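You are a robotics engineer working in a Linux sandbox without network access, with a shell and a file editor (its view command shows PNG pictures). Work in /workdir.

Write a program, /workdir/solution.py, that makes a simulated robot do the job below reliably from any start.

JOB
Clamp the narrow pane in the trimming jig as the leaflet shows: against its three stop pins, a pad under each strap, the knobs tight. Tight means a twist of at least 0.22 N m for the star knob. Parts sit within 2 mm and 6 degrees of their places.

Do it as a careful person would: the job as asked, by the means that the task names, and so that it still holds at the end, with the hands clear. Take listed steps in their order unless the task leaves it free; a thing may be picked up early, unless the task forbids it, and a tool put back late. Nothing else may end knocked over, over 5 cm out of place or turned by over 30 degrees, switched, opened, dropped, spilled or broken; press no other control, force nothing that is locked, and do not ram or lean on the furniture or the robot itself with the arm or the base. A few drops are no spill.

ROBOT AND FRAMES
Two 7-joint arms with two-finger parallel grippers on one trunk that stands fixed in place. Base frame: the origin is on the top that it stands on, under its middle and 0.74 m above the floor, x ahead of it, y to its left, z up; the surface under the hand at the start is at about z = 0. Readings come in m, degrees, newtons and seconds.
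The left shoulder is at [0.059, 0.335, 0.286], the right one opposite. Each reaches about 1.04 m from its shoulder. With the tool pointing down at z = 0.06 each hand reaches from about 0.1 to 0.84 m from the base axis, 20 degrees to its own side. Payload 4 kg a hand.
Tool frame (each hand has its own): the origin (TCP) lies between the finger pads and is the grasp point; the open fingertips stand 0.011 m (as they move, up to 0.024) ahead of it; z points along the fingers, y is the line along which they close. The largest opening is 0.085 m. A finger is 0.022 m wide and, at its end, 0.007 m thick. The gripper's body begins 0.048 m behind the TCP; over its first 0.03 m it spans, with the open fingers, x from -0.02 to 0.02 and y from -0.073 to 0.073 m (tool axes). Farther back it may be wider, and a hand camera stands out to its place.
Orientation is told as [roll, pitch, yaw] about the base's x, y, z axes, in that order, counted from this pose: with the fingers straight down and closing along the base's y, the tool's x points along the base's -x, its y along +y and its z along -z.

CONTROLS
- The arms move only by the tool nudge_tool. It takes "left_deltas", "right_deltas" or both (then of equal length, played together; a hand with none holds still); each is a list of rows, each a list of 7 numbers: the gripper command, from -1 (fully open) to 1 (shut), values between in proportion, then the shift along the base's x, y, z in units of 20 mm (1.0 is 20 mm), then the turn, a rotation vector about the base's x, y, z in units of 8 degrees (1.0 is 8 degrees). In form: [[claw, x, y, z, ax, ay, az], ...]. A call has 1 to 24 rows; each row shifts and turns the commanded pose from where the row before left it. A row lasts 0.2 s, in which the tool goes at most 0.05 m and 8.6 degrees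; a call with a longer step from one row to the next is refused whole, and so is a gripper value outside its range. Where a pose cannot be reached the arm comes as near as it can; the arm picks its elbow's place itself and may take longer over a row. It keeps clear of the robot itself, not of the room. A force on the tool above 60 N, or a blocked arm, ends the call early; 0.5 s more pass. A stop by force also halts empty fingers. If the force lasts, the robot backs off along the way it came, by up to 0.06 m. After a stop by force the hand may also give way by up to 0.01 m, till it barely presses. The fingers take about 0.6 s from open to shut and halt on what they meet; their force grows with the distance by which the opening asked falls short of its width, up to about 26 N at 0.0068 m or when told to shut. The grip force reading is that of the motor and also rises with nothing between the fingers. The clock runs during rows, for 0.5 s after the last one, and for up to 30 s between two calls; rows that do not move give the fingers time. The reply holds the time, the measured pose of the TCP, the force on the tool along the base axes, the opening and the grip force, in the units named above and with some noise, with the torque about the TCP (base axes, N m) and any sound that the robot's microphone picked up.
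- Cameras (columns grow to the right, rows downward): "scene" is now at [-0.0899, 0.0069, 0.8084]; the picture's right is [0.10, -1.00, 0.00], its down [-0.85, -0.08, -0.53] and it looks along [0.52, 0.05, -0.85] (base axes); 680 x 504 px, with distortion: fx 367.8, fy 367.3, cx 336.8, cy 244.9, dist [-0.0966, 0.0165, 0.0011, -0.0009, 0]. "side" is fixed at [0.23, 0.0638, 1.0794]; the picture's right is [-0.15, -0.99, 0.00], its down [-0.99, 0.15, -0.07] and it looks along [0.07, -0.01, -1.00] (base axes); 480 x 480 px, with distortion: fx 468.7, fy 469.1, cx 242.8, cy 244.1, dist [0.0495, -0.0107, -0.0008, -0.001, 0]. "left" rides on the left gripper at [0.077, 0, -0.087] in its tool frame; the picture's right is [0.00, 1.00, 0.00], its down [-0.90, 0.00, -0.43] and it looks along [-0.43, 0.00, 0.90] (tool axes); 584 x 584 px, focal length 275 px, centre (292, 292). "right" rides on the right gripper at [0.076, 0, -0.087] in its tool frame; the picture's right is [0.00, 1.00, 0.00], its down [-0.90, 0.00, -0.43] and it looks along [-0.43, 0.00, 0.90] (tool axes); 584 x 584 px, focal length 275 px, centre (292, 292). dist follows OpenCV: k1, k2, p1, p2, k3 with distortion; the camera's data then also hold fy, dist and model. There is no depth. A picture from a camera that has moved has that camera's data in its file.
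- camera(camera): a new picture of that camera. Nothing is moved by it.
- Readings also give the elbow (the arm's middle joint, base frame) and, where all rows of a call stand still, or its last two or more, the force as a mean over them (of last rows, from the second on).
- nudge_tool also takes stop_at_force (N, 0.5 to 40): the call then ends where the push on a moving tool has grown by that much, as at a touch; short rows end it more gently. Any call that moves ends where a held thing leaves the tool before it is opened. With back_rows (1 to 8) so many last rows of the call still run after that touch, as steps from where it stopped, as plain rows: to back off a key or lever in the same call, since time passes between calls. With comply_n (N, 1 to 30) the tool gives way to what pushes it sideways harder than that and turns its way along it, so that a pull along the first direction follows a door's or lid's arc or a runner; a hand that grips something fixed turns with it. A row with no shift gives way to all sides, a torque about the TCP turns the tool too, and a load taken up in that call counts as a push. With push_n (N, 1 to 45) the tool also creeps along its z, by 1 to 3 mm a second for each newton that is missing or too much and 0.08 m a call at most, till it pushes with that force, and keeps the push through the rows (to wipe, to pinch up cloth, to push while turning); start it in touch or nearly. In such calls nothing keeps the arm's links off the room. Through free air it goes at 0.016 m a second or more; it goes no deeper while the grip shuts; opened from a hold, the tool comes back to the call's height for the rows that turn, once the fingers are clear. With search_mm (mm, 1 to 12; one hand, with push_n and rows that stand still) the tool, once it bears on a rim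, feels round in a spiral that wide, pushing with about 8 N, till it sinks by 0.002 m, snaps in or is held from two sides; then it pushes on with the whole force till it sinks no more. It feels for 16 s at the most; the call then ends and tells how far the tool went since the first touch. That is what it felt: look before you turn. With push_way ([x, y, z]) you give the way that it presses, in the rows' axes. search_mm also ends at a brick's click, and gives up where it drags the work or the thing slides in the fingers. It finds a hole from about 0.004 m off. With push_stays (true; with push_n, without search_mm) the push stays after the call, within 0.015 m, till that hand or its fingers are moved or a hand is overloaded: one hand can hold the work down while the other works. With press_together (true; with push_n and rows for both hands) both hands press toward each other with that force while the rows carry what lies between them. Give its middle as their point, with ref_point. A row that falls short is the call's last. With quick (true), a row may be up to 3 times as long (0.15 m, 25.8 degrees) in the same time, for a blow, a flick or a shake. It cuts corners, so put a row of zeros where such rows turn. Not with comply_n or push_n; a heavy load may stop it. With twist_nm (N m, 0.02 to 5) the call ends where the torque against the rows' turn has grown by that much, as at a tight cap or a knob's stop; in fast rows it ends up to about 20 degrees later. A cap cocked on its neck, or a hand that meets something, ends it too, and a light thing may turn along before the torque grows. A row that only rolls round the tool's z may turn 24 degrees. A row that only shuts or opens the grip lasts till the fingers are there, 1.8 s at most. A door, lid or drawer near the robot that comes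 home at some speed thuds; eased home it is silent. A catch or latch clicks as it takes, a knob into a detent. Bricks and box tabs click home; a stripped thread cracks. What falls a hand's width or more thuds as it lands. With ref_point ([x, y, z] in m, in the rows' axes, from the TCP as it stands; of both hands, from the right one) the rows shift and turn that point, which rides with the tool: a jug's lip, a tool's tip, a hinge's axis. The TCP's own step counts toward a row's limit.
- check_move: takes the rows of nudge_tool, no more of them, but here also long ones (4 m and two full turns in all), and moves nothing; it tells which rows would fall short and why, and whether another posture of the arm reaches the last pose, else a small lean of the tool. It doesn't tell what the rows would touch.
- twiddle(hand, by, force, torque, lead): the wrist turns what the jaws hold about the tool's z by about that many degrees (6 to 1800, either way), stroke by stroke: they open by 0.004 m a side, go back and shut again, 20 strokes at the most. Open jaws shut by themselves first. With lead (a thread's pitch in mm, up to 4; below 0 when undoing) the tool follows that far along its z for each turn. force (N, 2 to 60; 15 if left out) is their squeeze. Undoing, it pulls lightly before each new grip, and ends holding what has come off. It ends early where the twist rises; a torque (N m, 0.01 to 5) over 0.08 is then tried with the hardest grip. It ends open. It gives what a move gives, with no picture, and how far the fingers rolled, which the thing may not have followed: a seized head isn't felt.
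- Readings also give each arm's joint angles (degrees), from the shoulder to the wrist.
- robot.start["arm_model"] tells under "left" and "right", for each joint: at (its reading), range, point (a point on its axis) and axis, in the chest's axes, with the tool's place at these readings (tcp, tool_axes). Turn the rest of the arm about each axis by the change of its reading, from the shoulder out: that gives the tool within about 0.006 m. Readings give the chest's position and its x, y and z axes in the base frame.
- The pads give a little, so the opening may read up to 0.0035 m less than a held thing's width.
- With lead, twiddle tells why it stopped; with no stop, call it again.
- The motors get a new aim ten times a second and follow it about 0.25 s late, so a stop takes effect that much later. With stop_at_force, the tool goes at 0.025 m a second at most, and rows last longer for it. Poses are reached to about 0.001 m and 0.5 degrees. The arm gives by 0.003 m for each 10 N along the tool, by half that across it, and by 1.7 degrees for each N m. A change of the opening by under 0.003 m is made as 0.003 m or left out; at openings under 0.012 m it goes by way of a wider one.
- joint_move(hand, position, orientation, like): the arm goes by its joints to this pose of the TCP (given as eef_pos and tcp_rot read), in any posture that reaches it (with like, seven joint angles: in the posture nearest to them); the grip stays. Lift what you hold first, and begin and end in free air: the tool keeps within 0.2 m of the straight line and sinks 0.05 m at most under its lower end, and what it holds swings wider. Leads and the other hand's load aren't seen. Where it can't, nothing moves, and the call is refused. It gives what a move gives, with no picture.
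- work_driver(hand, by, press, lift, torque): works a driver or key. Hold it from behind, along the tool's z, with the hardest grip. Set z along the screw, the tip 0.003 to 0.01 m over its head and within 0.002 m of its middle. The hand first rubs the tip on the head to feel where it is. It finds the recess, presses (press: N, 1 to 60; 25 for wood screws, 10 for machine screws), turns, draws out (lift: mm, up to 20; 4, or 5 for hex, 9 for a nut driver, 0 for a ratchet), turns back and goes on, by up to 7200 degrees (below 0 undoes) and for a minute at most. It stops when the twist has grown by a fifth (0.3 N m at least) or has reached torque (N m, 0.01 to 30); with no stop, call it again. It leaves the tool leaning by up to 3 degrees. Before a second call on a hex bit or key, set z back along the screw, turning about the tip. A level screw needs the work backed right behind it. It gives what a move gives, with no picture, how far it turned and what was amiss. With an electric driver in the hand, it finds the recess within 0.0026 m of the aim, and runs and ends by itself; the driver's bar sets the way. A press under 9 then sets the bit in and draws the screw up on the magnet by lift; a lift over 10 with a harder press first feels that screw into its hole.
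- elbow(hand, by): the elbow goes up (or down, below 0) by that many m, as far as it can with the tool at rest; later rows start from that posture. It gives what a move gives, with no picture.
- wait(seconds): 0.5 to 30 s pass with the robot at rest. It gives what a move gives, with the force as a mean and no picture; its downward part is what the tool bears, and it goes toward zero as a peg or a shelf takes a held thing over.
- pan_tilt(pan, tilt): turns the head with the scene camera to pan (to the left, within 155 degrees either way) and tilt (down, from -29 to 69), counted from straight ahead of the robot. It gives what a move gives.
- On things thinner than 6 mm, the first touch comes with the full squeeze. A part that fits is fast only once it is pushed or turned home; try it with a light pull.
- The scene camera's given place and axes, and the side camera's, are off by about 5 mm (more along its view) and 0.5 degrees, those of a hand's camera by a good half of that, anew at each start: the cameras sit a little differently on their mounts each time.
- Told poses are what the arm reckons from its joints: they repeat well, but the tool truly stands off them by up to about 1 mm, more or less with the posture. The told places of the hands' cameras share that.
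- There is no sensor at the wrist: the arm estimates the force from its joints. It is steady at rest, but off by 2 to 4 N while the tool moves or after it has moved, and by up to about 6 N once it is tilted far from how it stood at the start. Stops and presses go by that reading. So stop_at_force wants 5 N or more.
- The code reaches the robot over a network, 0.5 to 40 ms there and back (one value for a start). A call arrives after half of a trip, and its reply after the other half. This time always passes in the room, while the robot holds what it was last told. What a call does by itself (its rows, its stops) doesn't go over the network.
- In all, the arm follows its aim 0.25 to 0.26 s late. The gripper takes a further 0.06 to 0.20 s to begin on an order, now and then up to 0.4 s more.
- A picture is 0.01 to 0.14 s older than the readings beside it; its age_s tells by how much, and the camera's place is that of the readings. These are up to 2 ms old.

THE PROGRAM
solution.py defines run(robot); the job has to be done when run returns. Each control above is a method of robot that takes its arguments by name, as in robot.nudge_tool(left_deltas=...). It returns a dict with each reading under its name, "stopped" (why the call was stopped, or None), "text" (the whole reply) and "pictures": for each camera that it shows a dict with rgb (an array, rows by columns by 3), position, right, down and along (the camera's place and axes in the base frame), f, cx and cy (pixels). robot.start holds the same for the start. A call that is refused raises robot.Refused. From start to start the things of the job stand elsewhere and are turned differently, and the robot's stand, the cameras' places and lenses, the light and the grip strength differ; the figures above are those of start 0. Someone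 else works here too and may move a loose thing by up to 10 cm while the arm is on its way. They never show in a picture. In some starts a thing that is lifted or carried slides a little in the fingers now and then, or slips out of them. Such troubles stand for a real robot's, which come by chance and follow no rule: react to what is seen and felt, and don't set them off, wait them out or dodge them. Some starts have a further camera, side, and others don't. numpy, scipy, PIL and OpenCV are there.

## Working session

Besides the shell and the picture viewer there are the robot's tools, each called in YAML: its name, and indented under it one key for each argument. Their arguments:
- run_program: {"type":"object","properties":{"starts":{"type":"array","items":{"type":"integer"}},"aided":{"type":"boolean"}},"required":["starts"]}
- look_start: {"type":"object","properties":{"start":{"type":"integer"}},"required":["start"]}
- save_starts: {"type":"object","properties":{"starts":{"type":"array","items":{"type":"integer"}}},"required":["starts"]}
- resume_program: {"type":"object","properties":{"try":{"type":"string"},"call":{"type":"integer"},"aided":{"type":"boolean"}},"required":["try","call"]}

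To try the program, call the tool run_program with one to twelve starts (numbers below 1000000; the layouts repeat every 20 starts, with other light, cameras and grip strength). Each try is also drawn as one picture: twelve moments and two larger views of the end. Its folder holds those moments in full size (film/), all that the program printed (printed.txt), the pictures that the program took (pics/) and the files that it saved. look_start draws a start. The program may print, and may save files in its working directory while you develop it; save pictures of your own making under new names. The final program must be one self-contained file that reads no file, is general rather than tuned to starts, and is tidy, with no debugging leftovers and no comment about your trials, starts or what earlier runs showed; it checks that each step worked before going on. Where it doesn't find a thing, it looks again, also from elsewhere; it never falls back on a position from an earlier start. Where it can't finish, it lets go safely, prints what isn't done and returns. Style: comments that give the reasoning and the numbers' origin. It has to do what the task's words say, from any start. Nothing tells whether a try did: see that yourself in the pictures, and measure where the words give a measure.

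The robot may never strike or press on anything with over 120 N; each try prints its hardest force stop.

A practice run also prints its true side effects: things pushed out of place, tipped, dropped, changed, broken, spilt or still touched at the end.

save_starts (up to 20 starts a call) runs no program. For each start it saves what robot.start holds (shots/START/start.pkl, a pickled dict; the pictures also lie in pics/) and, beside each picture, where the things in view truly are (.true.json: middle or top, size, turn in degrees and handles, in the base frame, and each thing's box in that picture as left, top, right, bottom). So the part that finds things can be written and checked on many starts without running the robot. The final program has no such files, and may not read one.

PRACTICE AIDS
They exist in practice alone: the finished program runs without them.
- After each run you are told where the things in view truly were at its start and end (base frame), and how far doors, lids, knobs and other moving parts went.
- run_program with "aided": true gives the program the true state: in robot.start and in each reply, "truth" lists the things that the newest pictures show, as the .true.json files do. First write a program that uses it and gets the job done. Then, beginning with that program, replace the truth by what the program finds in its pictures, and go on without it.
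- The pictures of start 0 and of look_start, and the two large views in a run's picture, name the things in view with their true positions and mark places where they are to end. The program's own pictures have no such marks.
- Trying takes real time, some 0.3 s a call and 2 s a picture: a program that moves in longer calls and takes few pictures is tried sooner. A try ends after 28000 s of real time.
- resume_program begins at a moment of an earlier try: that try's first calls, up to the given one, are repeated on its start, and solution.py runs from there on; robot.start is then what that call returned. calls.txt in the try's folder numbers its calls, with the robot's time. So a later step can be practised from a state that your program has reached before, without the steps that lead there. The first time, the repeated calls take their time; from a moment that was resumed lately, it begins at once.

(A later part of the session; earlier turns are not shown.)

run_program:
  starts: [0,1,2,5,6,7]

```text
start 0: the program ran to its end; ended at 1101 s after 445 calls; force stops 0; side effects: none; picture: runs/008_start0/film.png
truly, at the start (base frame, m): stop pin middle [0.623, 0.27, 0.017], turned -155.0 degrees; stop pin middle [0.467, 0.415, 0.017], turned 75.0 degrees; stop pin middle [0.341, 0.265, 0.017], turned 166.0 degrees; narrow framed pane middle [0.208, 0.266, 0.005], turned -80.0 degrees; plywood pad middle [0.214, 0.067, 0.006], turned 170.0 degrees; short clamp strap middle [0.424, -0.09, 0.006], turned -36.0 degrees; plywood pad middle [0.265, -0.182, 0.006], turned 146.0 degrees; short clamp strap middle [0.305, -0.061, 0.006], turned -93.0 degrees; star knob middle [0.25, -0.293, 0.011], turned 73.0 degrees; star knob middle [0.345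, -0.218, 0.011], turned -38.0 degrees; leaflet middle [0.602, -0.023, 0.133], turned -91.0 degrees; pin block middle [0.405, 0.37, 0.01], turned -90.0 degrees
truly, at the end (base frame, m): stop pin middle [0.318, 0.15, 0.023], turned 176.0 degrees; stop pin middle [0.319, 0.05, 0.023], turned 15.0 degrees; stop pin middle [0.355, 0.185, 0.023], turned 166.0 degrees; narrow framed pane middle [0.355, 0.101, 0.025], turned -90.0 degrees; plywood pad middle [0.355, 0.056, 0.034], turned -90.0 degrees; short clamp strap middle [0.393, 0.055, 0.046], turned -90.0 degrees; plywood pad middle [0.356, 0.144, 0.034], turned 90.0 degrees; short clamp strap middle [0.392, 0.145, 0.046], turned -90.0 degrees; star knob middle [0.399, 0.145, 0.063], turned 61.0 degrees; star knob middle [0.399, 0.055, 0.063], turned -62.0 degrees
  72.] off 1.0 866.4
      [pic 87 call 417]
      jig [-0.35  0.   -0.06] 0.0 0.9
      gauge [-0.   -0.01] 39.71 0.92
      twiddle {'stopped': None, 't': 932.4, 'fingers rolled': 840.0, 'strokes': 6} [  2.9  50.  -60.6 104.8  52.5  58.2 163.3] [ 1.1 -0.7 -2. ]
      [pic 88 call 420]
      jig [-0.    0.07 -0.12] -0.02 0.84
      gauge [0.01 0.02] 36.84 0.88
      twiddle {'stopped': None, 't': 1003.7, 'fingers rolled': 840.0, 'strokes': 6} [  2.9  50.6 -61.2 104.9  53.6  58.7 161.7] [ 0.6 -0.7 -1. ]
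      [pic 89 call 428]
      jig [ 0.11 -0.27  0.01] 0.02 0.83
      gauge [0.   0.01] 33.97 0.9
      stopped: the twist at the wrist rose to the torque asked for
      twiddle {'stopped': 'the twist at the wrist rose to the torque asked for', 't': 1070.4, 'fingers rolled': 493.0, 'strokes': 7} [ 20.   37.8 -28.9 105.4  26.4  43.5  52.3] [ 0.4  0.2 -1.7]
      [pic 90 call 432]
      jig [-0.13 -0.17 -0.08] 0.02 0.89
      gauge [-0.04  0.01] 32.07 0.85
      stopped: the twist at the wrist rose to the torque asked for
      twiddle {'stopped': 'the twist at the wrist rose to the torque asked for', 't': 1083.7, 'fingers rolled': 1.0, 'strokes': 2} [ 16.3  39.3 -34.4 105.4  30.8  44.8  68. ] [ 0.2 -0.4 -0.1]
      [pic 91 call 435]
      jig [-0.29 -0.08  0.04] 0.02 0.89
      gauge [-0.02 -0.  ] 32.21 0.89
== None t=1086
      hop left [365. 108. 145.] 0 [ 11.  25. -34. 113.  19.  47.  94.] off 1.0 1087.9
      [pic 92 call 439]
      jig [-0.04  0.27  0.13] 0.01 0.9
      judge end stop pin [-0.1  0.2  0. ] -0.0 q0.98 off 0.13 
      judge left stop pin [-0.4  0.1  0. ] -30.0 q0.74 off 0.19 
      judge right stop pin [-0.3  0.1  0. ] -60.0 q0.88 off 0.18 
      judge pane [-0.6  0.7 -0. ] 0.0 q0.73 off 0.00 
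      judge left pad [ 0.7 -0.9  0. ] 0.2 q0.87 off 0.87 
      judge right pad [-0.1  0.7  0. ] 179.8 q0.92 off 0.57 
      judge left strap [-0.3 -0.   0. ] 0.1 q0.86 off 0.13 
      judge right strap [ 0.8 -0.2  0. ] 0.3 q0.76 off 0.40 
      judge left star knob [-0.6 -0.3 -7.9] 0.7 q0.93 off 0.34 
      judge right star knob [-0.7  0.1 -7.6] -2.7 q0.93 off 0.36 
      hop left [346. 247. 192.] 0 [ -8.   9. -28. 122.   5.  50.  97.] off 1.0 1092.0
      hop left [328. 385. 240.] 0 [-96.  11. -95. 120.  12.  62.  99.] off 11.0 1096.2
      hop left [309. 524. 288.] 0 [-108.   11.  -82.  108.   11.   71.  101.] off 6.0 1098.3
      hop left [290. 662. 336.] 0 [-88.  16. -44.  87.  11.  82. 103.] off 2.0 1100.5
The pane is clamped.
real 891 cpu 75

start 1: the program ran to its end; ended at 1057 s after 452 calls; force stops 0; side effects: none; picture: runs/008_start1/film.png
truly, at the start (base frame, m): stop pin middle [0.286, 0.277, 0.017], turned -149.0 degrees; stop pin middle [0.423, 0.266, 0.017], turned -134.0 degrees; stop pin middle [0.466, 0.204, 0.017], turned -169.0 degrees; narrow framed pane middle [0.099, 0.165, 0.005], turned 33.0 degrees; plywood pad middle [0.141, 0.051, 0.006], turned 128.0 degrees; short clamp strap middle [0.388, -0.186, 0.006], turned -61.0 degrees; plywood pad middle [0.132, -0.185, 0.006], turned 59.0 degrees; short clamp strap middle [0.269, -0.159, 0.006], turned 54.0 degrees; star knob middle [0.17, -0.313, 0.011], turned -134.0 degrees; star knob middle [0.306, -0.369, 0.011], turned -79.0 degrees; leaflet middle [0.568, -0.04, 0.133], turned -95.0 degrees; pin block middle [0.355, 0.32, 0.01], turned -90.0 degrees; tape measure middle [0.675, -0.43, 0.033], turned -115.0 degrees
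truly, at the end (base frame, m): stop pin middle [0.305, 0.135, 0.023], turned -151.0 degrees; stop pin middle [0.269, 0.1, 0.023], turned -102.0 degrees; stop pin middle [0.269, 0.0, 0.023], turned -142.0 degrees; narrow framed pane middle [0.305, 0.051, 0.025], turned -90.0 degrees; plywood pad middle [0.305, 0.005, 0.034], turned 90.0 degrees; short clamp strap middle [0.343, 0.094, 0.046], turned -90.0 degrees; plywood pad middle [0.306, 0.093, 0.034], turned -90.0 degrees; short clamp strap middle [0.342, 0.004, 0.046], turned -90.0 degrees; star knob middle [0.349, 0.005, 0.071], turned -150.0 degrees; star knob middle [0.349, 0.095, 0.063], turned 144.0 degrees
-0. ] 30.0 q0.84 off 0.19 
      judge pane [ 0.1  0.5 -0. ] -0.1 q0.79 off 0.52 
      judge left pad [ 0.3 -1.6  0. ] -0.7 q0.92 off 1.25 NOT GOOD
      judge right pad [-0.8  0.1  0. ] -0.3 q0.91 off 0.66 
      judge left strap [ 1.7 -0.6  0. ] -0.0 q0.65 off 0.88 
      judge right strap [-0.5 -0.7  0. ] 0.0 q0.77 off 0.46 
      judge right star knob [0.1 1.5 0.2] 30.3 q0.88 off 0.76 
== left pad t=1024
Trouble: no hand can get at the strap.
== left pad t=1024
      [pic 96 call 443]
      things: pin block [354. 320.  19.] 0.81/0.93; star knob LEANING [347.  82.  45.] 0.88/0.59
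      jig [-0.02  0.22  0.01] -0.06 0.86
      judge end stop pin [ 0.2  0.4 -0. ] 0.0 q0.72 off 0.22 
      judge left stop pin [ 0.1  0.1 -0. ] 30.0 q0.91 off 0.08 
      judge right stop pin [ 0.4  0.  -0. ] 30.0 q0.85 off 0.20 
      judge pane [ 0.1  0.5 -0. ] -0.1 q0.79 off 0.52 
      judge left pad [ 0.3 -1.6  0. ] -0.7 q0.92 off 1.26 NOT GOOD
      judge right pad [-0.8  0.1  0. ] -0.3 q0.91 off 0.65 
      judge left strap [ 1.6 -0.6  0. ] 0.0 q0.66 off 0.86 
      judge right strap [-0.5 -0.8  0. ] 0.0 q0.78 off 0.45 
      judge right star knob [0.1 1.5 0.2] 30.2 q0.88 off 0.76 
== left pad t=1032
Trouble: no hand can get at the strap.
== left pad t=1032
      [pic 97 call 446]
      things: pin block [354. 320.  19.] 0.81/0.93; star knob LEANING [347.  82.  45.] 0.88/0.59
      jig [-0.02  0.22  0.01] -0.06 0.86
      judge end stop pin [ 0.2  0.4 -0. ] 0.0 q0.73 off 0.23 
      judge left stop pin [ 0.1  0.1 -0. ] 30.0 q0.91 off 0.08 
      judge right stop pin [ 0.4  0.  -0. ] 30.0 q0.86 off 0.18 
      judge pane [ 0.1  0.5 -0. ] -0.1 q0.78 off 0.51 
      judge left pad [ 0.3 -1.6  0. ] -0.7 q0.92 off 1.26 NOT GOOD
      judge right pad [-0.8  0.1  0. ] -0.3 q0.91 off 0.65 
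      judge left strap [ 1.6 -0.6  0. ] -0.0 q0.66 off 0.87 
      judge right strap [-0.4 -0.8  0. ] 0.0 q0.78 off 0.44 
      judge right star knob [0.1 1.5 0.2] 30.2 q0.88 off 0.75 
== left pad t=1040
Trouble: no hand can get at the strap.
      hop left [333. 237. 199.] 0 [ -13.    7.  -35.  123.    5.   52. -141.] off 4.0 1048.2
      hop left [319. 379. 245.] 0 [ -76.   -4.  -63.  121.   -4.   61. -139.] off 16.0 1051.7
      hop left [304. 521. 290.] 0 [ -99.    4.  -65.  108.    4.   70. -138.] off 7.0 1053.8
      hop left [290. 662. 336.] 0 [ -88.   16.  -44.   87.   11.   82. -137.] off 3.0 1055.6
Not done: left pad, left star knob, right star knob (not tight).
real 915 cpu 170

start 2: the program ran to its end; ended at 1029 s after 419 calls; force stops 0; side effects: none; picture: runs/008_start2/film.png
truly, at the start (base frame, m): stop pin middle [0.328, 0.415, 0.017], turned -137.0 degrees; stop pin middle [0.512, 0.236, 0.017], turned 70.0 degrees; stop pin middle [0.425, 0.184, 0.017], turned -83.0 degrees; narrow framed pane middle [0.186, 0.257, 0.005], turned 64.0 degrees; plywood pad middle [0.179, -0.129, 0.006], turned -104.0 degrees; short clamp strap middle [0.37, -0.218, 0.006], turned 96.0 degrees; plywood pad middle [0.21, -0.229, 0.006], turned -9.0 degrees; short clamp strap middle [0.26, -0.299, 0.006], turned -65.0 degrees; star knob middle [0.3, -0.457, 0.011], turned 108.0 degrees; star knob middle [0.443, -0.353, 0.011], turned -54.0 degrees; pin block middle [0.405, 0.27, 0.01], turned -90.0 degrees; leaflet middle [0.609, -0.068, 0.133], turned -97.0 degrees
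truly, at the end (base frame, m): stop pin middle [0.319, 0.05, 0.023], turned 163.0 degrees; stop pin middle [0.355, 0.084, 0.023], turned 41.0 degrees; stop pin middle [0.318, -0.05, 0.023], turned -115.0 degrees; narrow framed pane middle [0.355, 0.0, 0.025], turned 90.0 degrees; plywood pad middle [0.356, 0.044, 0.034], turned -91.0 degrees; short clamp strap middle [0.393, -0.046, 0.046], turned -90.0 degrees; plywood pad middle [0.355, -0.046, 0.034], turned 91.0 degrees; short clamp strap middle [0.392, 0.045, 0.046], turned -90.0 degrees; star knob middle [0.399, 0.045, 0.063], turned 147.0 degrees; star knob middle [0.399, -0.045, 0.063], turned -28.0 degrees
ll 402]
      jig [0.1  0.12 0.15] -0.21 0.83
      gauge [-0.02 -0.  ] 32.34 0.89
      stopped: the twist at the wrist rose to the torque asked for
      twiddle {'stopped': 'the twist at the wrist rose to the torque asked for', 't': 1002.5, 'fingers rolled': 16.0, 'strokes': 2} [ 26.4  36.3 -19.7 104.7  17.6  41.9  53.4] [ 0.1 -0.7  0.3]
      [pic 81 call 405]
      jig [0.29 0.19 0.14] -0.22 0.8
      gauge [-0.02  0.01] 32.25 0.87
== None t=1005
      hop right [366.   8. 145.] 0 [ 30.  32. -27.  98.  18.  54.  86.] off 1.0 1007.1
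      [pic 82 call 409]
      jig [ 0.02  0.09 -0.01] -0.23 0.86
      judge end stop pin [0.3 0.3 0. ] -30.0 q0.91 off 0.23 
      judge left stop pin [-0.4 -0.2 -0. ] -60.0 q0.88 off 0.21 
      judge right stop pin [-0.2  0.3 -0. ] -30.0 q0.81 off 0.17 
      judge pane [-0.4  0.6 -0. ] -179.8 q0.71 off 0.06 
      judge left pad [ 1.1 -0.8  0. ] 179.2 q0.86 off 1.06 NOT GOOD
      judge right pad [-0.4 -0.5  0. ] -179.6 q0.80 off 0.46 
      judge left strap [ 0.2 -0.2  0. ] -0.2 q0.76 off 0.13 
      judge right strap [-0.  -0.6  0. ] 0.1 q0.76 off 0.32 
      judge left star knob [-0.5 -0.  -7.8] 27.4 q0.91 off 0.24 
      judge right star knob [-0.7  0.6 -7.6] 31.5 q0.90 off 0.47 
      hop right [366.   8. 145.] 0 [ 30.  32. -27.  98.  18.  54. -34.] off 3.0 1016.0
      [pic 83 call 412]
      jig [0.1  0.05 0.04] -0.21 0.89
      judge end stop pin [0.2 0.4 0. ] -30.0 q0.96 off 0.20 
      judge left stop pin [-0.  -0.1 -0. ] -60.0 q0.95 off 0.06 
      judge right stop pin [ 0.3  0.3 -0. ] -30.0 q0.84 off 0.20 
      judge pane [-0.1  0.5 -0. ] 179.9 q0.72 off 0.29 
      judge left pad [ 0.7 -0.8  0. ] 179.5 q0.89 off 0.84 
      judge right pad [-0.7 -0.6  0. ] 180.0 q0.88 off 0.71 
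      judge left strap [-0.7 -0.   0. ] -0.0 q0.71 off 0.33 
      judge right strap [-0.1 -0.6  0. ] -0.0 q0.79 off 0.33 
      judge left star knob [ 0.4 -0.  -6.7] 27.6 q0.88 off 0.19 
      judge right star knob [ 0.1  0.8 -7.3] 32.0 q0.91 off 0.42 
      hop right [ 351. -126.  183.] 0 [  2.  19. -42. 114.  16.  53. -35.] off 2.0 1021.1
      hop right [ 335. -260.  221.] 0 [-32.   5. -50. 121.   4.  56. -38.] off 1.0 1023.5
      hop right [ 320. -394.  259.] 0 [-75.  -4. -58. 118.  -4.  64. -41.] off 10.0 1025.9
      hop right [ 305. -528.  298.] 0 [-95.   4. -60. 106.   4.  72. -44.] off 7.0 1027.5
      hop right [ 290. -662.  336.] 0 [-88.  16. -44.  87.  11.  82. -47.] off 2.0 1029.1
The pane is clamped.
real 861 cpu 67

start 5: the program ran to its end; ended at 1077 s after 473 calls; force stops 0; side effects: none; picture: runs/008_start5/film.png
truly, at the start (base frame, m): stop pin middle [0.492, 0.18, 0.017], turned -166.0 degrees; stop pin middle [0.493, 0.125, 0.017], turned -27.0 degrees; stop pin middle [0.479, -0.041, 0.017], turned -53.0 degrees; narrow framed pane middle [0.259, 0.076, 0.005], turned 70.0 degrees; plywood pad middle [0.218, -0.347, 0.006], turned 155.0 degrees; short clamp strap middle [0.509, -0.349, 0.006], turned 80.0 degrees; plywood pad middle [0.364, -0.476, 0.006], turned -162.0 degrees; short clamp strap middle [0.443, -0.42, 0.006], turned -80.0 degrees; star knob middle [0.199, -0.577, 0.011], turned -34.0 degrees; star knob middle [0.421, -0.552, 0.011], turned 4.0 degrees; leaflet middle [0.659, -0.066, 0.133], turned -79.0 degrees; pin block middle [0.405, 0.12, 0.01], turned -90.0 degrees
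truly, at the end (base frame, m): stop pin middle [0.318, -0.1, 0.023], turned 168.0 degrees; stop pin middle [0.355, -0.066, 0.023], turned -59.0 degrees; stop pin middle [0.318, -0.2, 0.023], turned -83.0 degrees; narrow framed pane middle [0.354, -0.15, 0.025], turned 90.0 degrees; plywood pad middle [0.355, -0.106, 0.034], turned 90.0 degrees; short clamp strap middle [0.392, -0.196, 0.046], turned -90.0 degrees; plywood pad middle [0.355, -0.196, 0.034], turned -90.0 degrees; short clamp strap middle [0.392, -0.105, 0.046], turned -90.0 degrees; star knob middle [0.399, -0.195, 0.063], turned -2.0 degrees; star knob middle [0.399, -0.105, 0.063], turned 29.0 degrees
  5.   48.  116.   -5.   61. -156.] off 2.0 1021.2
      hop right [ 317. -546.  290.] 0 [  -8.    6.   35.  104.   -4.   71. -146.] off 1.0 1023.4
      hop right [ 290. -662.  336.] 0 [ -88.   16.  -44.   87.   11.   82. -137.] off 5.0 1027.4
      hop left [308. 519. 301.] 0 [-113.   17.  -94.  106.   17.   76.   74.] off 6.0 1030.2
      hop left [327. 376. 266.] 0 [ -92.   24. -108.  117.   24.   73.   73.] off 6.0 1031.8
      hop left [345. 233. 232.] 0 [-49.  19. -85. 117.  21.  63.  73.] off 5.0 1034.3
      hop left [363.  90. 197.] 0 [ -8.  32. -69. 107.  34.  65.  73.] off 2.0 1036.8
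      hop left [382. -53. 162.] 0 [ 27.  39. -39.  88.  26.  63.  72.] off 1.0 1038.9
      hop left [ 400. -196.  128.] 0 [ 50.  53. -18.  58.  15.  71.  72.] off 1.0 1040.9
      [pic 95 call 459]
      jig [0.   0.06 0.07] 0.14 0.89
      gauge [-0.   -0.01] 32.25 0.9
      stopped: the twist at the wrist rose to the torque asked for
      twiddle {'stopped': 'the twist at the wrist rose to the torque asked for', 't': 1057.8, 'fingers rolled': 17.0, 'strokes': 2} [ 46.9  56.8 -23.8  60.9  21.7  66.1  91.3] [-0.6  0.5  0.4]
      [pic 96 call 462]
      jig [ 0.11 -0.05  0.07] 0.16 0.88
      gauge [-0.01  0.  ] 32.5 0.88
== None t=1060
      hop left [ 366. -142.  145.] 0 [ 46.  44. -21.  74.  16.  65.  81.] off 1.0 1061.5
      [pic 97 call 466]
      jig [ 0.08 -0.1  -0.03] 0.17 0.88
      judge end stop pin [ 0.1 -0.  -0. ] -30.0 q0.96 off 0.07 
      judge left stop pin [-0.3 -0.1 -0. ] -30.0 q0.71 off 0.18 
      judge right stop pin [-0.5  0.2 -0. ] -30.0 q0.76 off 0.28 
      judge pane [-0.7  0.5 -0. ] -180.0 q0.70 off 0.00 
      judge left pad [ 0.4 -0.6  0. ] 0.3 q0.89 off 0.52 
      judge right pad [-0.2 -0.8  0. ] -180.0 q0.91 off 0.61 
      judge left strap [0.2 0.  0. ] -0.0 q0.84 off 0.09 
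      judge right strap [ 0.1 -0.5  0. ] 0.4 q0.78 off 0.25 
      judge left star knob [-0.9 -0.5 -7.4] 29.1 q0.91 off 0.51 
      judge right star knob [-0.7  0.2 -7.6] -1.7 q0.93 off 0.35 
      hop left [351.  19. 183.] 0 [ 25.  26. -32. 101.  16.  57.  80.] off 1.0 1065.8
      hop left [336. 180. 222.] 0 [  3.   8. -29. 116.   5.  57.  78.] off 3.0 1067.5
      hop left [321. 340. 260.] 0 [-53.  -5. -47. 119.  -4.  64.  77.] off 2.0 1070.6
      hop left [305. 501. 298.] 0 [-119.   10.  -96.  108.   11.   73.   75.] off 13.0 1073.8
      hop left [290. 662. 336.] 0 [-88.  16. -44.  87.  11.  82.  73.] off 3.0 1076.4
The pane is clamped.
real 921 cpu 84

start 6: the program ran to its end; ended at 1040 s after 400 calls; force stops 0; side effects: none; picture: runs/008_start6/film.png
truly, at the start (base frame, m): stop pin middle [0.574, 0.444, 0.017], turned 127.0 degrees; stop pin middle [0.493, 0.337, 0.017], turned -22.0 degrees; stop pin middle [0.548, 0.271, 0.017], turned 0.0 degrees; narrow framed pane middle [0.273, 0.361, 0.005], turned 117.0 degrees; plywood pad middle [0.195, -0.03, 0.006], turned 28.0 degrees; short clamp strap middle [0.415, -0.067, 0.006], turned -56.0 degrees; plywood pad middle [0.287, -0.072, 0.006], turned -84.0 degrees; short clamp strap middle [0.335, -0.185, 0.006], turned -69.0 degrees; star knob middle [0.112, -0.238, 0.011], turned 45.0 degrees; star knob middle [0.256, -0.268, 0.011], turned 79.0 degrees; pin block middle [0.405, 0.37, 0.01], turned -90.0 degrees; leaflet middle [0.628, 0.008, 0.133], turned -100.0 degrees; masking tape middle [0.715, 0.58, 0.013], turned -90.0 degrees
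truly, at the end (base frame, m): stop pin middle [0.318, 0.05, 0.023], turned 69.0 degrees; stop pin middle [0.355, 0.184, 0.023], turned -55.0 degrees; stop pin middle [0.319, 0.15, 0.023], turned -63.0 degrees; narrow framed pane middle [0.355, 0.1, 0.025], turned 90.0 degrees; plywood pad middle [0.356, 0.055, 0.034], turned 90.0 degrees; short clamp strap middle [0.393, 0.145, 0.046], turned -90.0 degrees; plywood pad middle [0.355, 0.145, 0.034], turned -89.0 degrees; short clamp strap middle [0.393, 0.055, 0.046], turned -90.0 degrees; star knob middle [0.399, 0.145, 0.063], turned -4.0 degrees; star knob middle [0.399, 0.055, 0.063], turned 46.0 degrees
 104.9  52.3  58.1 163.3] [ 0.2 -0.3 -1.7]
      [pic 75 call 370]
      jig [-0.02  0.18 -0.01] -0.1 0.84
      gauge [0.01 0.02] 36.88 0.87
      twiddle {'stopped': None, 't': 876.9, 'fingers rolled': 840.0, 'strokes': 6} [  1.9  51.9 -62.2 104.1  53.1  59.7 163.4] [ 1.2 -0.8 -2.5]
      [pic 76 call 374]
      jig [0.01 0.35 0.14] -0.09 0.82
      gauge [0.01 0.01] 34.01 0.89
      stopped: the twist at the wrist rose to the torque asked for
      twiddle {'stopped': 'the twist at the wrist rose to the torque asked for', 't': 939.0, 'fingers rolled': 492.0, 'strokes': 6} [ 22.2  36.7 -25.5 105.7  23.4  42.6  42.4] [ 0.6 -1.  -0.2]
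      [pic 77 call 382]
      jig [0.45 0.01 0.14] -0.08 0.9
      gauge [-0.01 -0.01] 32.22 0.86
      twiddle {'stopped': None, 't': 1007.7, 'fingers rolled': 358.0, 'strokes': 8} [ 16.9  38.8 -33.  105.5  29.6  44.3  63.9] [0.8 0.1 0.2]
      [pic 78 call 386]
      jig [0.3  0.36 0.16] -0.06 0.9
      gauge [-0.01 -0.01] 32.05 0.91
      stopped: the twist at the wrist rose to the torque asked for
      twiddle {'stopped': 'the twist at the wrist rose to the torque asked for', 't': 1021.7, 'fingers rolled': 1.0, 'strokes': 2} [ 16.8  39.  -33.6 105.3  30.   44.7  65.4] [ 0.4 -0.9  0. ]
      [pic 79 call 390]
      jig [0.25 0.24 0.08] -0.07 0.89
      gauge [-0.01 -0.01] 32.11 0.91
== None t=1024
      hop left [365. 109. 145.] 0 [ 11.  25. -34. 113.  19.  47.  95.] off 1.0 1025.9
      [pic 80 call 394]
      jig [0.38 0.16 0.04] -0.08 0.91
      judge end stop pin [0.4 0.1 0. ] -30.0 q0.97 off 0.18 
      judge left stop pin [-0.2  0.2  0. ] -60.0 q0.75 off 0.15 
      judge right stop pin [-0.4 -0.1 -0. ] -60.0 q0.87 off 0.22 
      judge pane [-0.4  0.5 -0. ] -0.1 q0.73 off 0.00 
      judge left pad [0.1 0.5 0. ] 0.9 q0.91 off 0.40 
      judge right pad [0.5 0.5 0. ] -179.8 q0.92 off 0.53 
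      judge left strap [0.9 0.3 0. ] 0.1 q0.82 off 0.49 
      judge right strap [ 0.6 -0.4  0. ] 0.2 q0.77 off 0.34 
      judge left star knob [-0.7 -0.5 -7.7] -4.1 q0.93 off 0.44 
      judge right star knob [-0.6  0.1 -7.8] 45.7 q0.94 off 0.31 
      hop left [346. 247. 192.] 0 [-35.  14. -61. 122.  16.  52.  96.] off 3.0 1031.2
      hop left [327. 385. 240.] 0 [-93.  18. -99. 120.  20.  64.  99.] off 7.0 1034.3
      hop left [309. 524. 288.] 0 [-110.   17.  -91.  108.   18.   73.  101.] off 5.0 1035.8
      hop left [290. 662. 336.] 0 [-88.  16. -44.  87.  11.  82. 103.] off 3.0 1038.5
The pane is clamped.
real 893 cpu 60

start 7: the program ran to its end; ended at 990 s after 410 calls; force stops 0; side effects: none; picture: runs/008_start7/film.png
truly, at the start (base frame, m): stop pin middle [0.344, 0.385, 0.017], turned 165.0 degrees; stop pin middle [0.361, 0.298, 0.017], turned -101.0 degrees; stop pin middle [0.489, 0.114, 0.023], turned -92.0 degrees; narrow framed pane middle [0.174, 0.254, 0.005], turned -69.0 degrees; plywood pad middle [0.144, -0.029, 0.006], turned 171.0 degrees; short clamp strap middle [0.397, -0.205, 0.006], turned -45.0 degrees; plywood pad middle [0.288, -0.234, 0.006], turned -7.0 degrees; short clamp strap middle [0.418, -0.323, 0.006], turned 61.0 degrees; star knob middle [0.186, -0.392, 0.011], turned -139.0 degrees; star knob middle [0.459, -0.44, 0.011], turned 1.0 degrees; leaflet middle [0.636, 0.017, 0.133], turned -92.0 degrees; pin block middle [0.491, 0.164, 0.01], turned -92.0 degrees; tape measure middle [0.725, -0.48, 0.033], turned -115.0 degrees
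truly, at the end (base frame, m): stop pin middle [0.355, 0.084, 0.023], turned 137.0 degrees; stop pin middle [0.319, 0.05, 0.023], turned -131.0 degrees; stop pin middle [0.319, -0.05, 0.023], turned -123.0 degrees; narrow framed pane middle [0.355, 0.0, 0.025], turned -90.0 degrees; plywood pad middle [0.355, -0.045, 0.034], turned -90.0 degrees; short clamp strap middle [0.393, 0.044, 0.046], turned -90.0 degrees; plywood pad middle [0.355, 0.044, 0.034], turned 89.0 degrees; short clamp strap middle [0.392, -0.046, 0.046], turned -90.0 degrees; star knob middle [0.399, -0.045, 0.063], turned 152.0 degrees; star knob middle [0.399, 0.045, 0.063], turned 23.0 degrees
.03 0.88
      gauge [ 0.   -0.01] 39.91 0.9
      twiddle {'stopped': None, 't': 824.0, 'fingers rolled': 840.0, 'strokes': 6} [ 16.9  54.3 -57.   90.6  49.7  62.9 167.5] [-0.5 -0.2 -2.3]
      [pic 75 call 378]
      jig [0.01 0.23 0.21] -0.06 0.82
      gauge [0.02 0.02] 36.82 0.86
      twiddle {'stopped': None, 't': 894.8, 'fingers rolled': 840.0, 'strokes': 6} [ 17.4  54.9 -57.4  90.9  51.5  63.7 166.3] [-1.   0.  -3.2]
      [pic 76 call 386]
      jig [-0.23  0.41  0.12] -0.03 0.82
      gauge [0.01 0.01] 33.9 0.89
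      stopped: the twist at the wrist rose to the torque asked for
      twiddle {'stopped': 'the twist at the wrist rose to the torque asked for', 't': 954.1, 'fingers rolled': 493.0, 'strokes': 6} [ 34.1  43.1 -22.6  91.   19.9  50.1  40.6] [-0.6 -0.7 -1.1]
      [pic 77 call 391]
      jig [ 0.    0.13 -0.26] -0.05 0.89
      gauge [ 0.   -0.01] 32.19 0.84
      stopped: the twist at the wrist rose to the torque asked for
      twiddle {'stopped': 'the twist at the wrist rose to the torque asked for', 't': 972.5, 'fingers rolled': 2.0, 'strokes': 2} [ 28.8  45.2 -31.9  91.1  28.5  52.   69.7] [-0.1  0.6  0.6]
      [pic 78 call 399]
      jig [-0.34  0.06 -0.26] -0.01 0.9
      gauge [-0.01 -0.01] 32.26 0.91
== None t=975
      hop left [366.   8. 145.] 0 [ 28.  31. -28. 101.  18.  53.  87.] off 1.0 976.2
      [pic 79 call 403]
      jig [-0.28  0.04 -0.03] -0.04 0.9
      judge end stop pin [ 0.2  0.1 -0. ] -30.0 q0.96 off 0.11 
      judge left stop pin [ 0.2 -0.2 -0. ] -30.0 q0.78 off 0.16 
      judge right stop pin [ 0.3 -0.1  0. ] -30.0 q0.85 off 0.13 
      judge pane [ 0.2  0.3 -0. ] -0.1 q0.75 off 0.58 
      judge left pad [-0.6 -0.5  0. ] 179.9 q0.87 off 0.58 
      judge right pad [ 0.  -0.1  0. ] 179.8 q0.87 off 0.10 
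      judge left strap [ 0.6 -0.2  0. ] -0.5 q0.83 off 0.33 
      judge right strap [-0.4 -1.1  0. ] 0.4 q0.75 off 0.59 
      judge left star knob [-0.8 -0.5 -7.4] 23.4 q0.89 off 0.48 
      judge right star knob [-0.6  0.2 -7.7] 32.7 q0.94 off 0.31 
      hop left [350. 139. 183.] 0 [ -1.  19. -44. 115.  16.  52.  84.] off 1.0 981.0
      hop left [335. 270. 222.] 0 [-38.   5. -55. 121.   5.  56.  81.] off 2.0 983.4
      hop left [320. 401. 260.] 0 [-78.  -4. -59. 118.  -4.  64.  79.] off 13.0 985.6
      hop left [305. 531. 298.] 0 [-93.   4. -57. 106.   4.  72.  76.] off 4.0 987.4
      hop left [290. 662. 336.] 0 [-88.  16. -44.  87.  11.  82.  73.] off 2.0 989.0
The pane is clamped.
real 829 cpu 65
```

View /workdir/runs/008_start1/film.png

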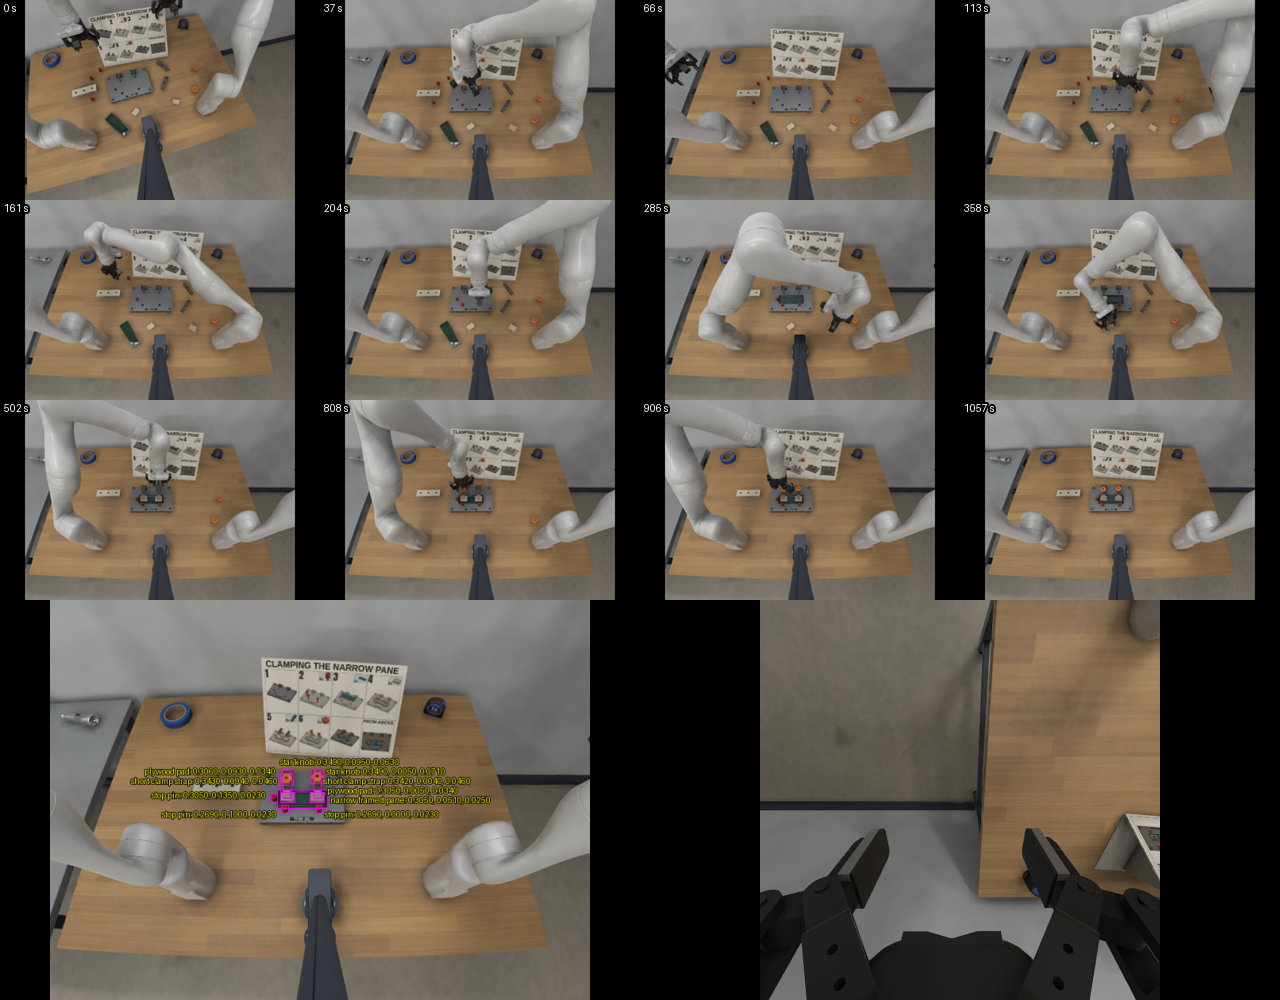

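```bash
cd /workdir && grep -v "hop \|things" runs/008_start1/printed.txt | cut -c1-170 | awk '/== left pad/{f=1} f' | grep -v "judge.*pin" | head -230
```

```text
== left pad t=256
   pick pad upright [ 132. -186.   11.] left lean 0 cost 0.3 spare 12
      [pic 33 call 163]
      [pic 34 call 166]
      two views [-0.11  0.12 -0.15] 0.83 [ 131.1 -184.9   -0.1] 149.1
      gripped 28.1 [0.5 2.4 2.8]
      [pic 35 call 171]
      load kept [-0.39 -0.2   0.  ] 0.73 slid [-0.47 -0.2   0.03] [0.  0.7 0.1] 0.77 28.1
   put pad in left pad [304.  85.  56.] lean 0 cost 2.9 spare 5
      [pic 36 call 175]
      load kept [0.65 1.13 0.  ] 0.77 slid [ 5.79  0.07 -7.15] [ 0.   4.8 -0.1] 0.67 28.1
      [pic 37 call 177]
      load kept [ 0.01 -0.44  0.  ] 0.78 slid [ 1.32 -0.19 -1.85] [0.  1.6 0.1] 0.73 28.1
      jig [0.23 0.15 0.29] -0.02 0.85
      lowered [ 0.56 -0.42  0.25] [-0.2  2.3  1.2] False
      [pic 38 call 183]
      jig [ 0.04 -0.1   0.13] -0.0 0.88
      judge pane [-0.1  0.7 -0. ] -0.0 q0.89 off 0.21 
      judge left pad [ 0.5 -1.  -0. ] -0.1 q0.92 off 0.85 
== right pad t=320
   pick pad upright [140.  50.  11.] right lean 30 cost 4.6 spare 12
      [pic 39 call 195]
      [pic 40 call 198]
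      two views [-0.16 -0.03 -0.11] 0.94 [140.4  50.3  -0.1] 37.5
      gripped 39.9 [-0.6 -2.6 -0.7]
      [pic 41 call 207]
      load kept [0.74 0.19 0.  ] 0.69 slid [ 0.7  -0.19  1.59] [ -0.1 -12.6   0.2] 0.76 39.9
      SLID
   put pad in right pad [313.   5.  55.] lean 43 cost 6.5 spare 12
      [pic 42 call 211]
      load kept [-0.37 -0.38 -0.  ] 0.78 slid [-2.58 -0.13  1.13] [ 0.  10.1 -0. ] 0.84 39.9
      SLID
      [pic 43 call 213]
      load kept [ 0.    0.29 -0.  ] 0.58 slid [ 2.39 -0.11 -2.53] [-0.  -2.5  0.1] 0.91 39.9
      SLID
      jig [ 0.52 -0.36 -0.03] -0.06 0.66
      lowered [-0.37 -0.01  2.22] [-1.9 -3.1  1.6] False
      [pic 44 call 220]
      jig [ 0.26 -0.55 -0.19] -0.07 0.82
      judge pane [-0.1  0.8 -0. ] -0.0 q0.91 off 0.20 
      judge left pad [ 0.6 -0.9 -0. ] 0.0 q0.91 off 0.84 
      judge right pad [-0.4  0.3  0. ] 0.3 q0.93 off 0.38 
== left strap t=377
   pick strap upright [ 389. -187.   10.] right lean 0 cost 0.6 spare 12
      [pic 45 call 224]
      [pic 46 call 227]
      two views [ 0.25  0.13 -0.35] 0.86 [ 393.9 -182.9   -0.4] 29.1
      gripped 22.0 [ 1.9 -2.7 -0.2]
      [pic 47 call 234]
      load kept [-0.03 -0.13 -0.  ] 0.83 slid [ 0.21 -0.1  -0.36] [0.  0.1 0.2] 0.86 22.0
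   put strap in left strap [345.  95.  68.] lean 0 cost 0.5 spare 12
      [pic 48 call 238]
      load kept [-0.01 -0.55 -0.  ] 0.81 slid [ 0.14 -0.51 -0.26] [-0.   0.1  0. ] 0.82 22.0
      [pic 49 call 240]
      load kept [ 0.26  0.02 -0.  ] 0.83 slid [0.27 0.02 0.02] [ 0.  -0.1 -0. ] 0.82 22.0
      jig [ 0.14 -0.35  0.07] -0.09 0.89
      lowered [ 0.94 -0.34  1.27] [-1.2 -1.9 -1.1] False
      [pic 50 call 246]
      jig [ 0.22 -0.34  0.05] -0.08 0.88
      judge pane [-0.2  0.9 -0. ] 0.1 q0.84 off 0.19 
      judge left pad [ 0.5 -1.2  0. ] -0.2 q0.81 off 1.04 NOT GOOD
      judge right pad [-0.5  0.   0. ] 0.4 q0.86 off 0.42 
      judge left strap [ 0.3 -0.1  0. ] -0.6 q0.74 off 0.17 
== left pad t=418
      [pic 51 call 249]
      jig [ 0.47 -0.41 -0.16] -0.09 0.86
      judge pane [-0.3  0.9 -0. ] -0.0 q0.75 off 0.00 
      judge left pad [ 0.6 -1.2  0. ] -0.5 q0.91 off 1.07 NOT GOOD
      judge right pad [-0.4  0.   0. ] -0.1 q0.86 off 0.31 
      judge left strap [ 0.9 -0.2  0. ] -0.2 q0.76 off 0.45 
      [pic 52 call 252]
      jig [ 0.3  -0.25 -0.06] -0.11 0.89
      judge pane [-0.1  0.9 -0. ] -0.1 q0.71 off 0.28 
      judge left pad [ 0.2 -1.3  0. ] -0.4 q0.90 off 1.03 NOT GOOD
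      judge right pad [-0.8  0.2  0. ] -0.2 q0.93 off 0.63 
      judge left strap [ 0.3 -0.3  0. ] -0.0 q0.79 off 0.23 
      [pic 53 call 255]
      jig [ 0.39 -0.05 -0.04] -0.08 0.87
      judge pane [ 0.   0.8 -0. ] -0.0 q0.88 off 0.34 
      judge left pad [ 0.4 -1.1  0. ] 0.1 q0.91 off 0.90 
      judge right pad [-0.7  0.3  0. ] 0.5 q0.91 off 0.63 
      judge left strap [ 0.4 -0.   0. ] -0.5 q0.84 off 0.22 
== right strap t=436
   pick strap upright [ 269. -159.   10.] left lean 0 cost 0.0 spare 12
      [pic 54 call 268]
      [pic 55 call 271]
      two views [-0.19 -0.06 -0.5 ] 0.81 [ 263.  -154.7   -0.5] 144.1
      gripped 22.0 [-0.1  3.   3.8]
      [pic 56 call 276]
      load kept [-0.46  0.37 -0.  ] 0.73 slid [-0.21  0.38 -0.49] [-0.  -0.1  0.2] 0.74 22.0
   put strap in right strap [345.   4.  67.] lean 0 cost 0.6 spare 12
      [pic 57 call 280]
      load kept [ 0.99 -1.14 -0.  ] 0.81 slid [ 1.06 -1.05 -0.16] [-0.1 -0.1  0. ] 0.81 22.0
      [pic 58 call 282]
      load kept [ 0.07  0.33 -0.  ] 0.82 slid [0.05 0.31 0.01] [ 0.  -0.2  0. ] 0.83 22.0
      jig [0.14 0.22 0.02] -0.06 0.88
      lowered [-0.06 -0.22  0.68] [0.4 1.5 0.4] False
      [pic 59 call 289]
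      jig [0.24 0.23 0.07] -0.06 0.87
      judge pane [-0.1  0.6 -0. ] 0.0 q0.84 off 0.27 
      judge left pad [ 0.7 -1.   0. ] 0.3 q0.80 off 0.93 
      judge right pad [-0.5  0.2  0. ] 0.4 q0.83 off 0.40 
      judge left strap [0.8 0.1 0. ] -0.4 q0.85 off 0.42 
      judge right strap [-0.2 -0.4  0. ] -0.2 q0.75 off 0.21 
== left star knob t=503
   pick star knob upright [ 308. -371.   18.] left lean 15 cost 1.5 spare 12
      [pic 60 call 294]
      [pic 61 call 297]
      two views [ 0.15 -0.34  0.95] 0.83 [ 305.6 -369.7    1. ] 40.7
      gripped 34.6 [-0.2  2.7  1.1]
      [pic 62 call 305]
      load kept [0.09 0.27 0.  ] 0.87 slid [-0.3   0.26  0.51] [ 0.  -0.7 -0. ] 0.88 34.6
   put star knob in left star knob [351.  94.  94.] lean 15 cost 2.2 spare 12
      [pic 63 call 311]
      load kept [ 0.42 -1.26  0.  ] 0.88 slid [ 0.43 -1.14 -0.03] [-0.1  0.4  0. ] 0.86 34.6
      [pic 64 call 313]
      load kept [0.43 0.04 0.  ] 0.88 slid [0.22 0.04 0.28] [ 0.   0.3 -0. ] 0.89 34.6
      jig [-0.1   0.    0.13] -0.02 0.84
      lowered [-0.47  0.04 -0.32] [-2.8  2.3  2.5] False
      [pic 65 call 322]
      jig [-0.26 -0.19  0.35] -0.01 0.84
      judge pane [-0.1  1.  -0. ] 0.0 q0.90 off 0.18 
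      judge left pad [ 0.8 -1.1  0. ] -0.2 q0.93 off 1.04 NOT GOOD
      judge right pad [-0.7  0.1  0. ] -0.4 q0.93 off 0.53 
      judge left strap [ 0.6 -0.2  0. ] -0.4 q0.76 off 0.31 
      judge right strap [-0.8 -0.7  0. ] 0.0 q0.80 off 0.51 
      judge left star knob [-0.4  0.2  0.6] -59.8 q0.95 off 0.23 
== left pad t=550
      [pic 66 call 325]
      jig [-0.17  0.13  0.21] -0.05 0.84
      judge pane [-0.3  0.8 -0. ] 0.0 q0.67 off 0.01 
      judge left pad [ 0.5 -1.2  0. ] -0.5 q0.88 off 1.03 NOT GOOD
      judge right pad [-0.6  0.2  0. ] -0.1 q0.83 off 0.51 
      judge left strap [ 1.  -0.2  0. ] 0.2 q0.75 off 0.53 
      judge right strap [-0.4 -0.8  0. ] -0.0 q0.77 off 0.47 
      judge left star knob [-0.8  0.4 -0. ] -59.7 q0.89 off 0.43 
      [pic 67 call 328]
      jig [ 0.15 -0.07  0.12] -0.05 0.89
      judge pane [-0.1  0.8 -0. ] -0.2 q0.79 off 0.36 
      judge left pad [ 0.2 -1.2  0. ] -0.0 q0.87 off 0.91 
      judge right pad [-1.   0.1  0. ] -0.2 q0.89 off 0.74 
      judge left strap [0.2 0.  0. ] -0.5 q0.76 off 0.12 
      judge right strap [-0.8 -0.6  0. ] 0.2 q0.82 off 0.51 
      judge left star knob [ 0.2 -0.2 -0. ] -59.6 q0.89 off 0.13 
== left star knob t=564
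      [pic 68 call 331]
      jig [-0.1   0.31  0.  ] -0.06 0.84
      gauge [ 0.01 -0.01] 39.85 0.91
      twiddle {'stopped': None, 't': 641.6, 'fingers rolled': 850.0, 'strokes': 6} [ -4.3  48.7 -67.6 116.6  56.   56.  168.7] [ 1.2 -0.3 -2.1]
      [pic 69 call 339]
      jig [ 0.02 -0.1   0.37] -0.08 0.84
      gauge [0.   0.01] 36.87 0.87
      twiddle {'stopped': None, 't': 709.6, 'fingers rolled': 850.0, 'strokes': 6} [ -3.1  49.2 -67.6 117.   58.   56.7 166.4] [ 0.4  0.7 -3. ]
      [pic 70 call 343]
      jig [-0.11  0.02  0.22] -0.09 0.84
      gauge [0.01 0.01] 33.79 0.88
      stopped: the twist at the wrist rose to the torque asked for
      twiddle {'stopped': 'the twist at the wrist rose to the torque asked for', 't': 757.6, 'fingers rolled': 449.0, 'strokes': 5} [ -1.4  45.4 -61.8 116.9  53.   51.8 1
      [pic 71 call 346]
      jig [0.05 0.14 0.18] -0.07 0.87
      gauge [-0.    0.02] 32.26 0.88
      stopped: it turns too hard, or the strokes slip, at about 0.37 N m
      twiddle {'stopped': 'it turns too hard, or the strokes slip, at about 0.37 N m', 't': 808.0, 'fingers rolled': 195.0, 'strokes': 5} [ 43.2  28.    5.9 118.3  -5.3  
      [pic 72 call 352]
      jig [-0.14 -0.02  0.07] -0.03 0.83
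      gauge [0.   0.03] 32.28 0.82
      stopped: the twist at the wrist rose to the torque asked for
      twiddle {'stopped': 'the twist at the wrist rose to the torque asked for', 't': 843.8, 'fingers rolled': 137.0, 'strokes': 4} [ 20.3  30.9 -25.7 117.8  22.8  35.9  
      [pic 73 call 357]
      jig [-0.17  0.    0.19] -0.07 0.78
      gauge [ 0.   -0.01] 32.28 0.91
== right star knob t=846
   pick star knob upright [ 169. -313.   18.] left lean 15 cost 4.6 spare 12
      [pic 74 call 363]
      [pic 75 call 366]
      two views [0.29 0.13 0.28] 0.79 [ 169.5 -313.4    0.3] 46.4
      gripped 34.6 [0.6 2.5 3.7]
      [pic 76 call 371]
      load kept [ 0.33 -0.27  0.  ] 0.88 slid [-0.04 -0.25  0.47] [-0.  -0.7  0. ] 0.88 34.6
   put star knob in right star knob [350.   5.  95.] lean 15 cost 2.6 spare 12
      [pic 77 call 376]
      load kept [-0.45  0.48 -0.  ] 0.88 slid [-0.47  0.43 -0.04] [ 0.  -0.7 -0. ] 0.88 34.6
      [pic 78 call 378]
      load kept [ 0.12  0.23 -0.  ] 0.85 slid [ 0.15  0.21 -0.2 ] [ 0.  -1.4  0. ] 0.89 34.6
      jig [ 0.13 -0.04  0.25] -0.03 0.8
      lowered [-0.07  0.29 -0.07] [1.4 1.6 2.2] False
      [pic 79 call 388]
      jig [ 0.11 -0.11 -0.11] -0.02 0.82
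      judge pane [ 0.   0.7 -0. ] -0.2 q0.71 off 0.49 
      judge left pad [ 0.3 -1.3  0. ] -0.5 q0.83 off 1.04 NOT GOOD
      judge right pad [-1.3  0.2  0. ] -0.6 q0.88 off 0.98 
      judge left strap [ 0.2 -0.1  0. ] 0.2 q0.76 off 0.10 
      judge right strap [-0.7 -0.6  0. ] 0.2 q0.76 off 0.47 
      judge left star knob [ 0.8 -0.3 -7.4] 24.1 q0.89 off 0.42 
      judge right star knob [0.8 0.7 0.2] 29.5 q0.88 off 0.52 
== left pad t=889
      [pic 80 call 391]
      jig [-0.07 -0.03  0.14] -0.04 0.85
      judge pane [-0.1  0.8 -0. ] 0.0 q0.75 off 0.22 
      judge left pad [ 0.5 -1.4  0. ] 0.1 q0.87 off 1.15 NOT GOOD
      judge right pad [-0.5  0.2  0. ] -0.4 q0.84 off 0.39 
      judge left strap [ 1.1 -0.2  0. ] -0.2 q0.76 off 0.54 
      judge right strap [-0.3 -0.6  0. ] 0.4 q0.76 off 0.32 
      judge left star knob [-0.5 -0.2 -7.9] 24.6 q0.91 off 0.27 
      judge right star knob [-0.8  0.5 -0.1] 30.3 q0.89 off 0.44 
      [pic 81 call 394]
      jig [ 0.09 -0.    0.05] -0.06 0.92
      judge pane [-0.   0.7 -0. ] -0.1 q0.79 off 0.33 
      judge left pad [ 0.2 -1.5  0. ] -0.4 q0.85 off 1.18 NOT GOOD
      judge right pad [-0.9  0.1  0. ] -0.4 q0.89 off 0.72 
      judge left strap [ 0.2 -0.2  0. ] -0.2 q0.80 off 0.13 
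      judge right strap [-0.8 -0.6  0. ] 0.2 q0.86 off 0.51 
      judge left star knob [ 0.1 -0.2 -7.7] 24.0 q0.91 off 0.10 
      judge right star knob [0.2 0.7 0.6] 30.1 q0.93 off 0.38 
      [pic 82 call 397]
      jig [-0.03 -0.18  0.2 ] -0.05 0.88
      judge pane [ 0.1  0.7 -0. ] -0.0 q0.83 off 0.39 
      judge left pad [ 0.4 -1.3  0. ] 0.2 q0.88 off 1.03 NOT GOOD
      judge right pad [-0.9  0.3  0. ] 0.4 q0.89 off 0.71 
      judge left strap [ 0.2 -0.2  0. ] -0.2 q0.84 off 0.13 
      judge right strap [-0.8 -0.6  0. ] 0.3 q0.78 off 0.50 
      judge left star knob [-0.1 -0.3 -8. ] 23.8 q0.92 off 0.18 
      judge right star knob [-0.1  0.5  0.9] 30.0 q0.93 off 0.24 
      [pic 83 call 400]
      jig [-0.21 -0.07  0.05] -0.05 0.87
      judge pane [ 0.1  0.9 -0. ] -0.1 q0.80 off 0.40 
      judge left pad [ 0.3 -1.6  0. ] -0.5 q0.91 off 1.22 NOT GOOD
      judge right pad [-0.8  0.1  0. ] -0.4 q0.93 off 0.66 
      judge left strap [ 1.2 -0.5  0. ] -0.0 q0.77 off 0.63 
      judge right strap [-0.6 -0.8  0. ] 0.0 q0.84 off 0.48 
```

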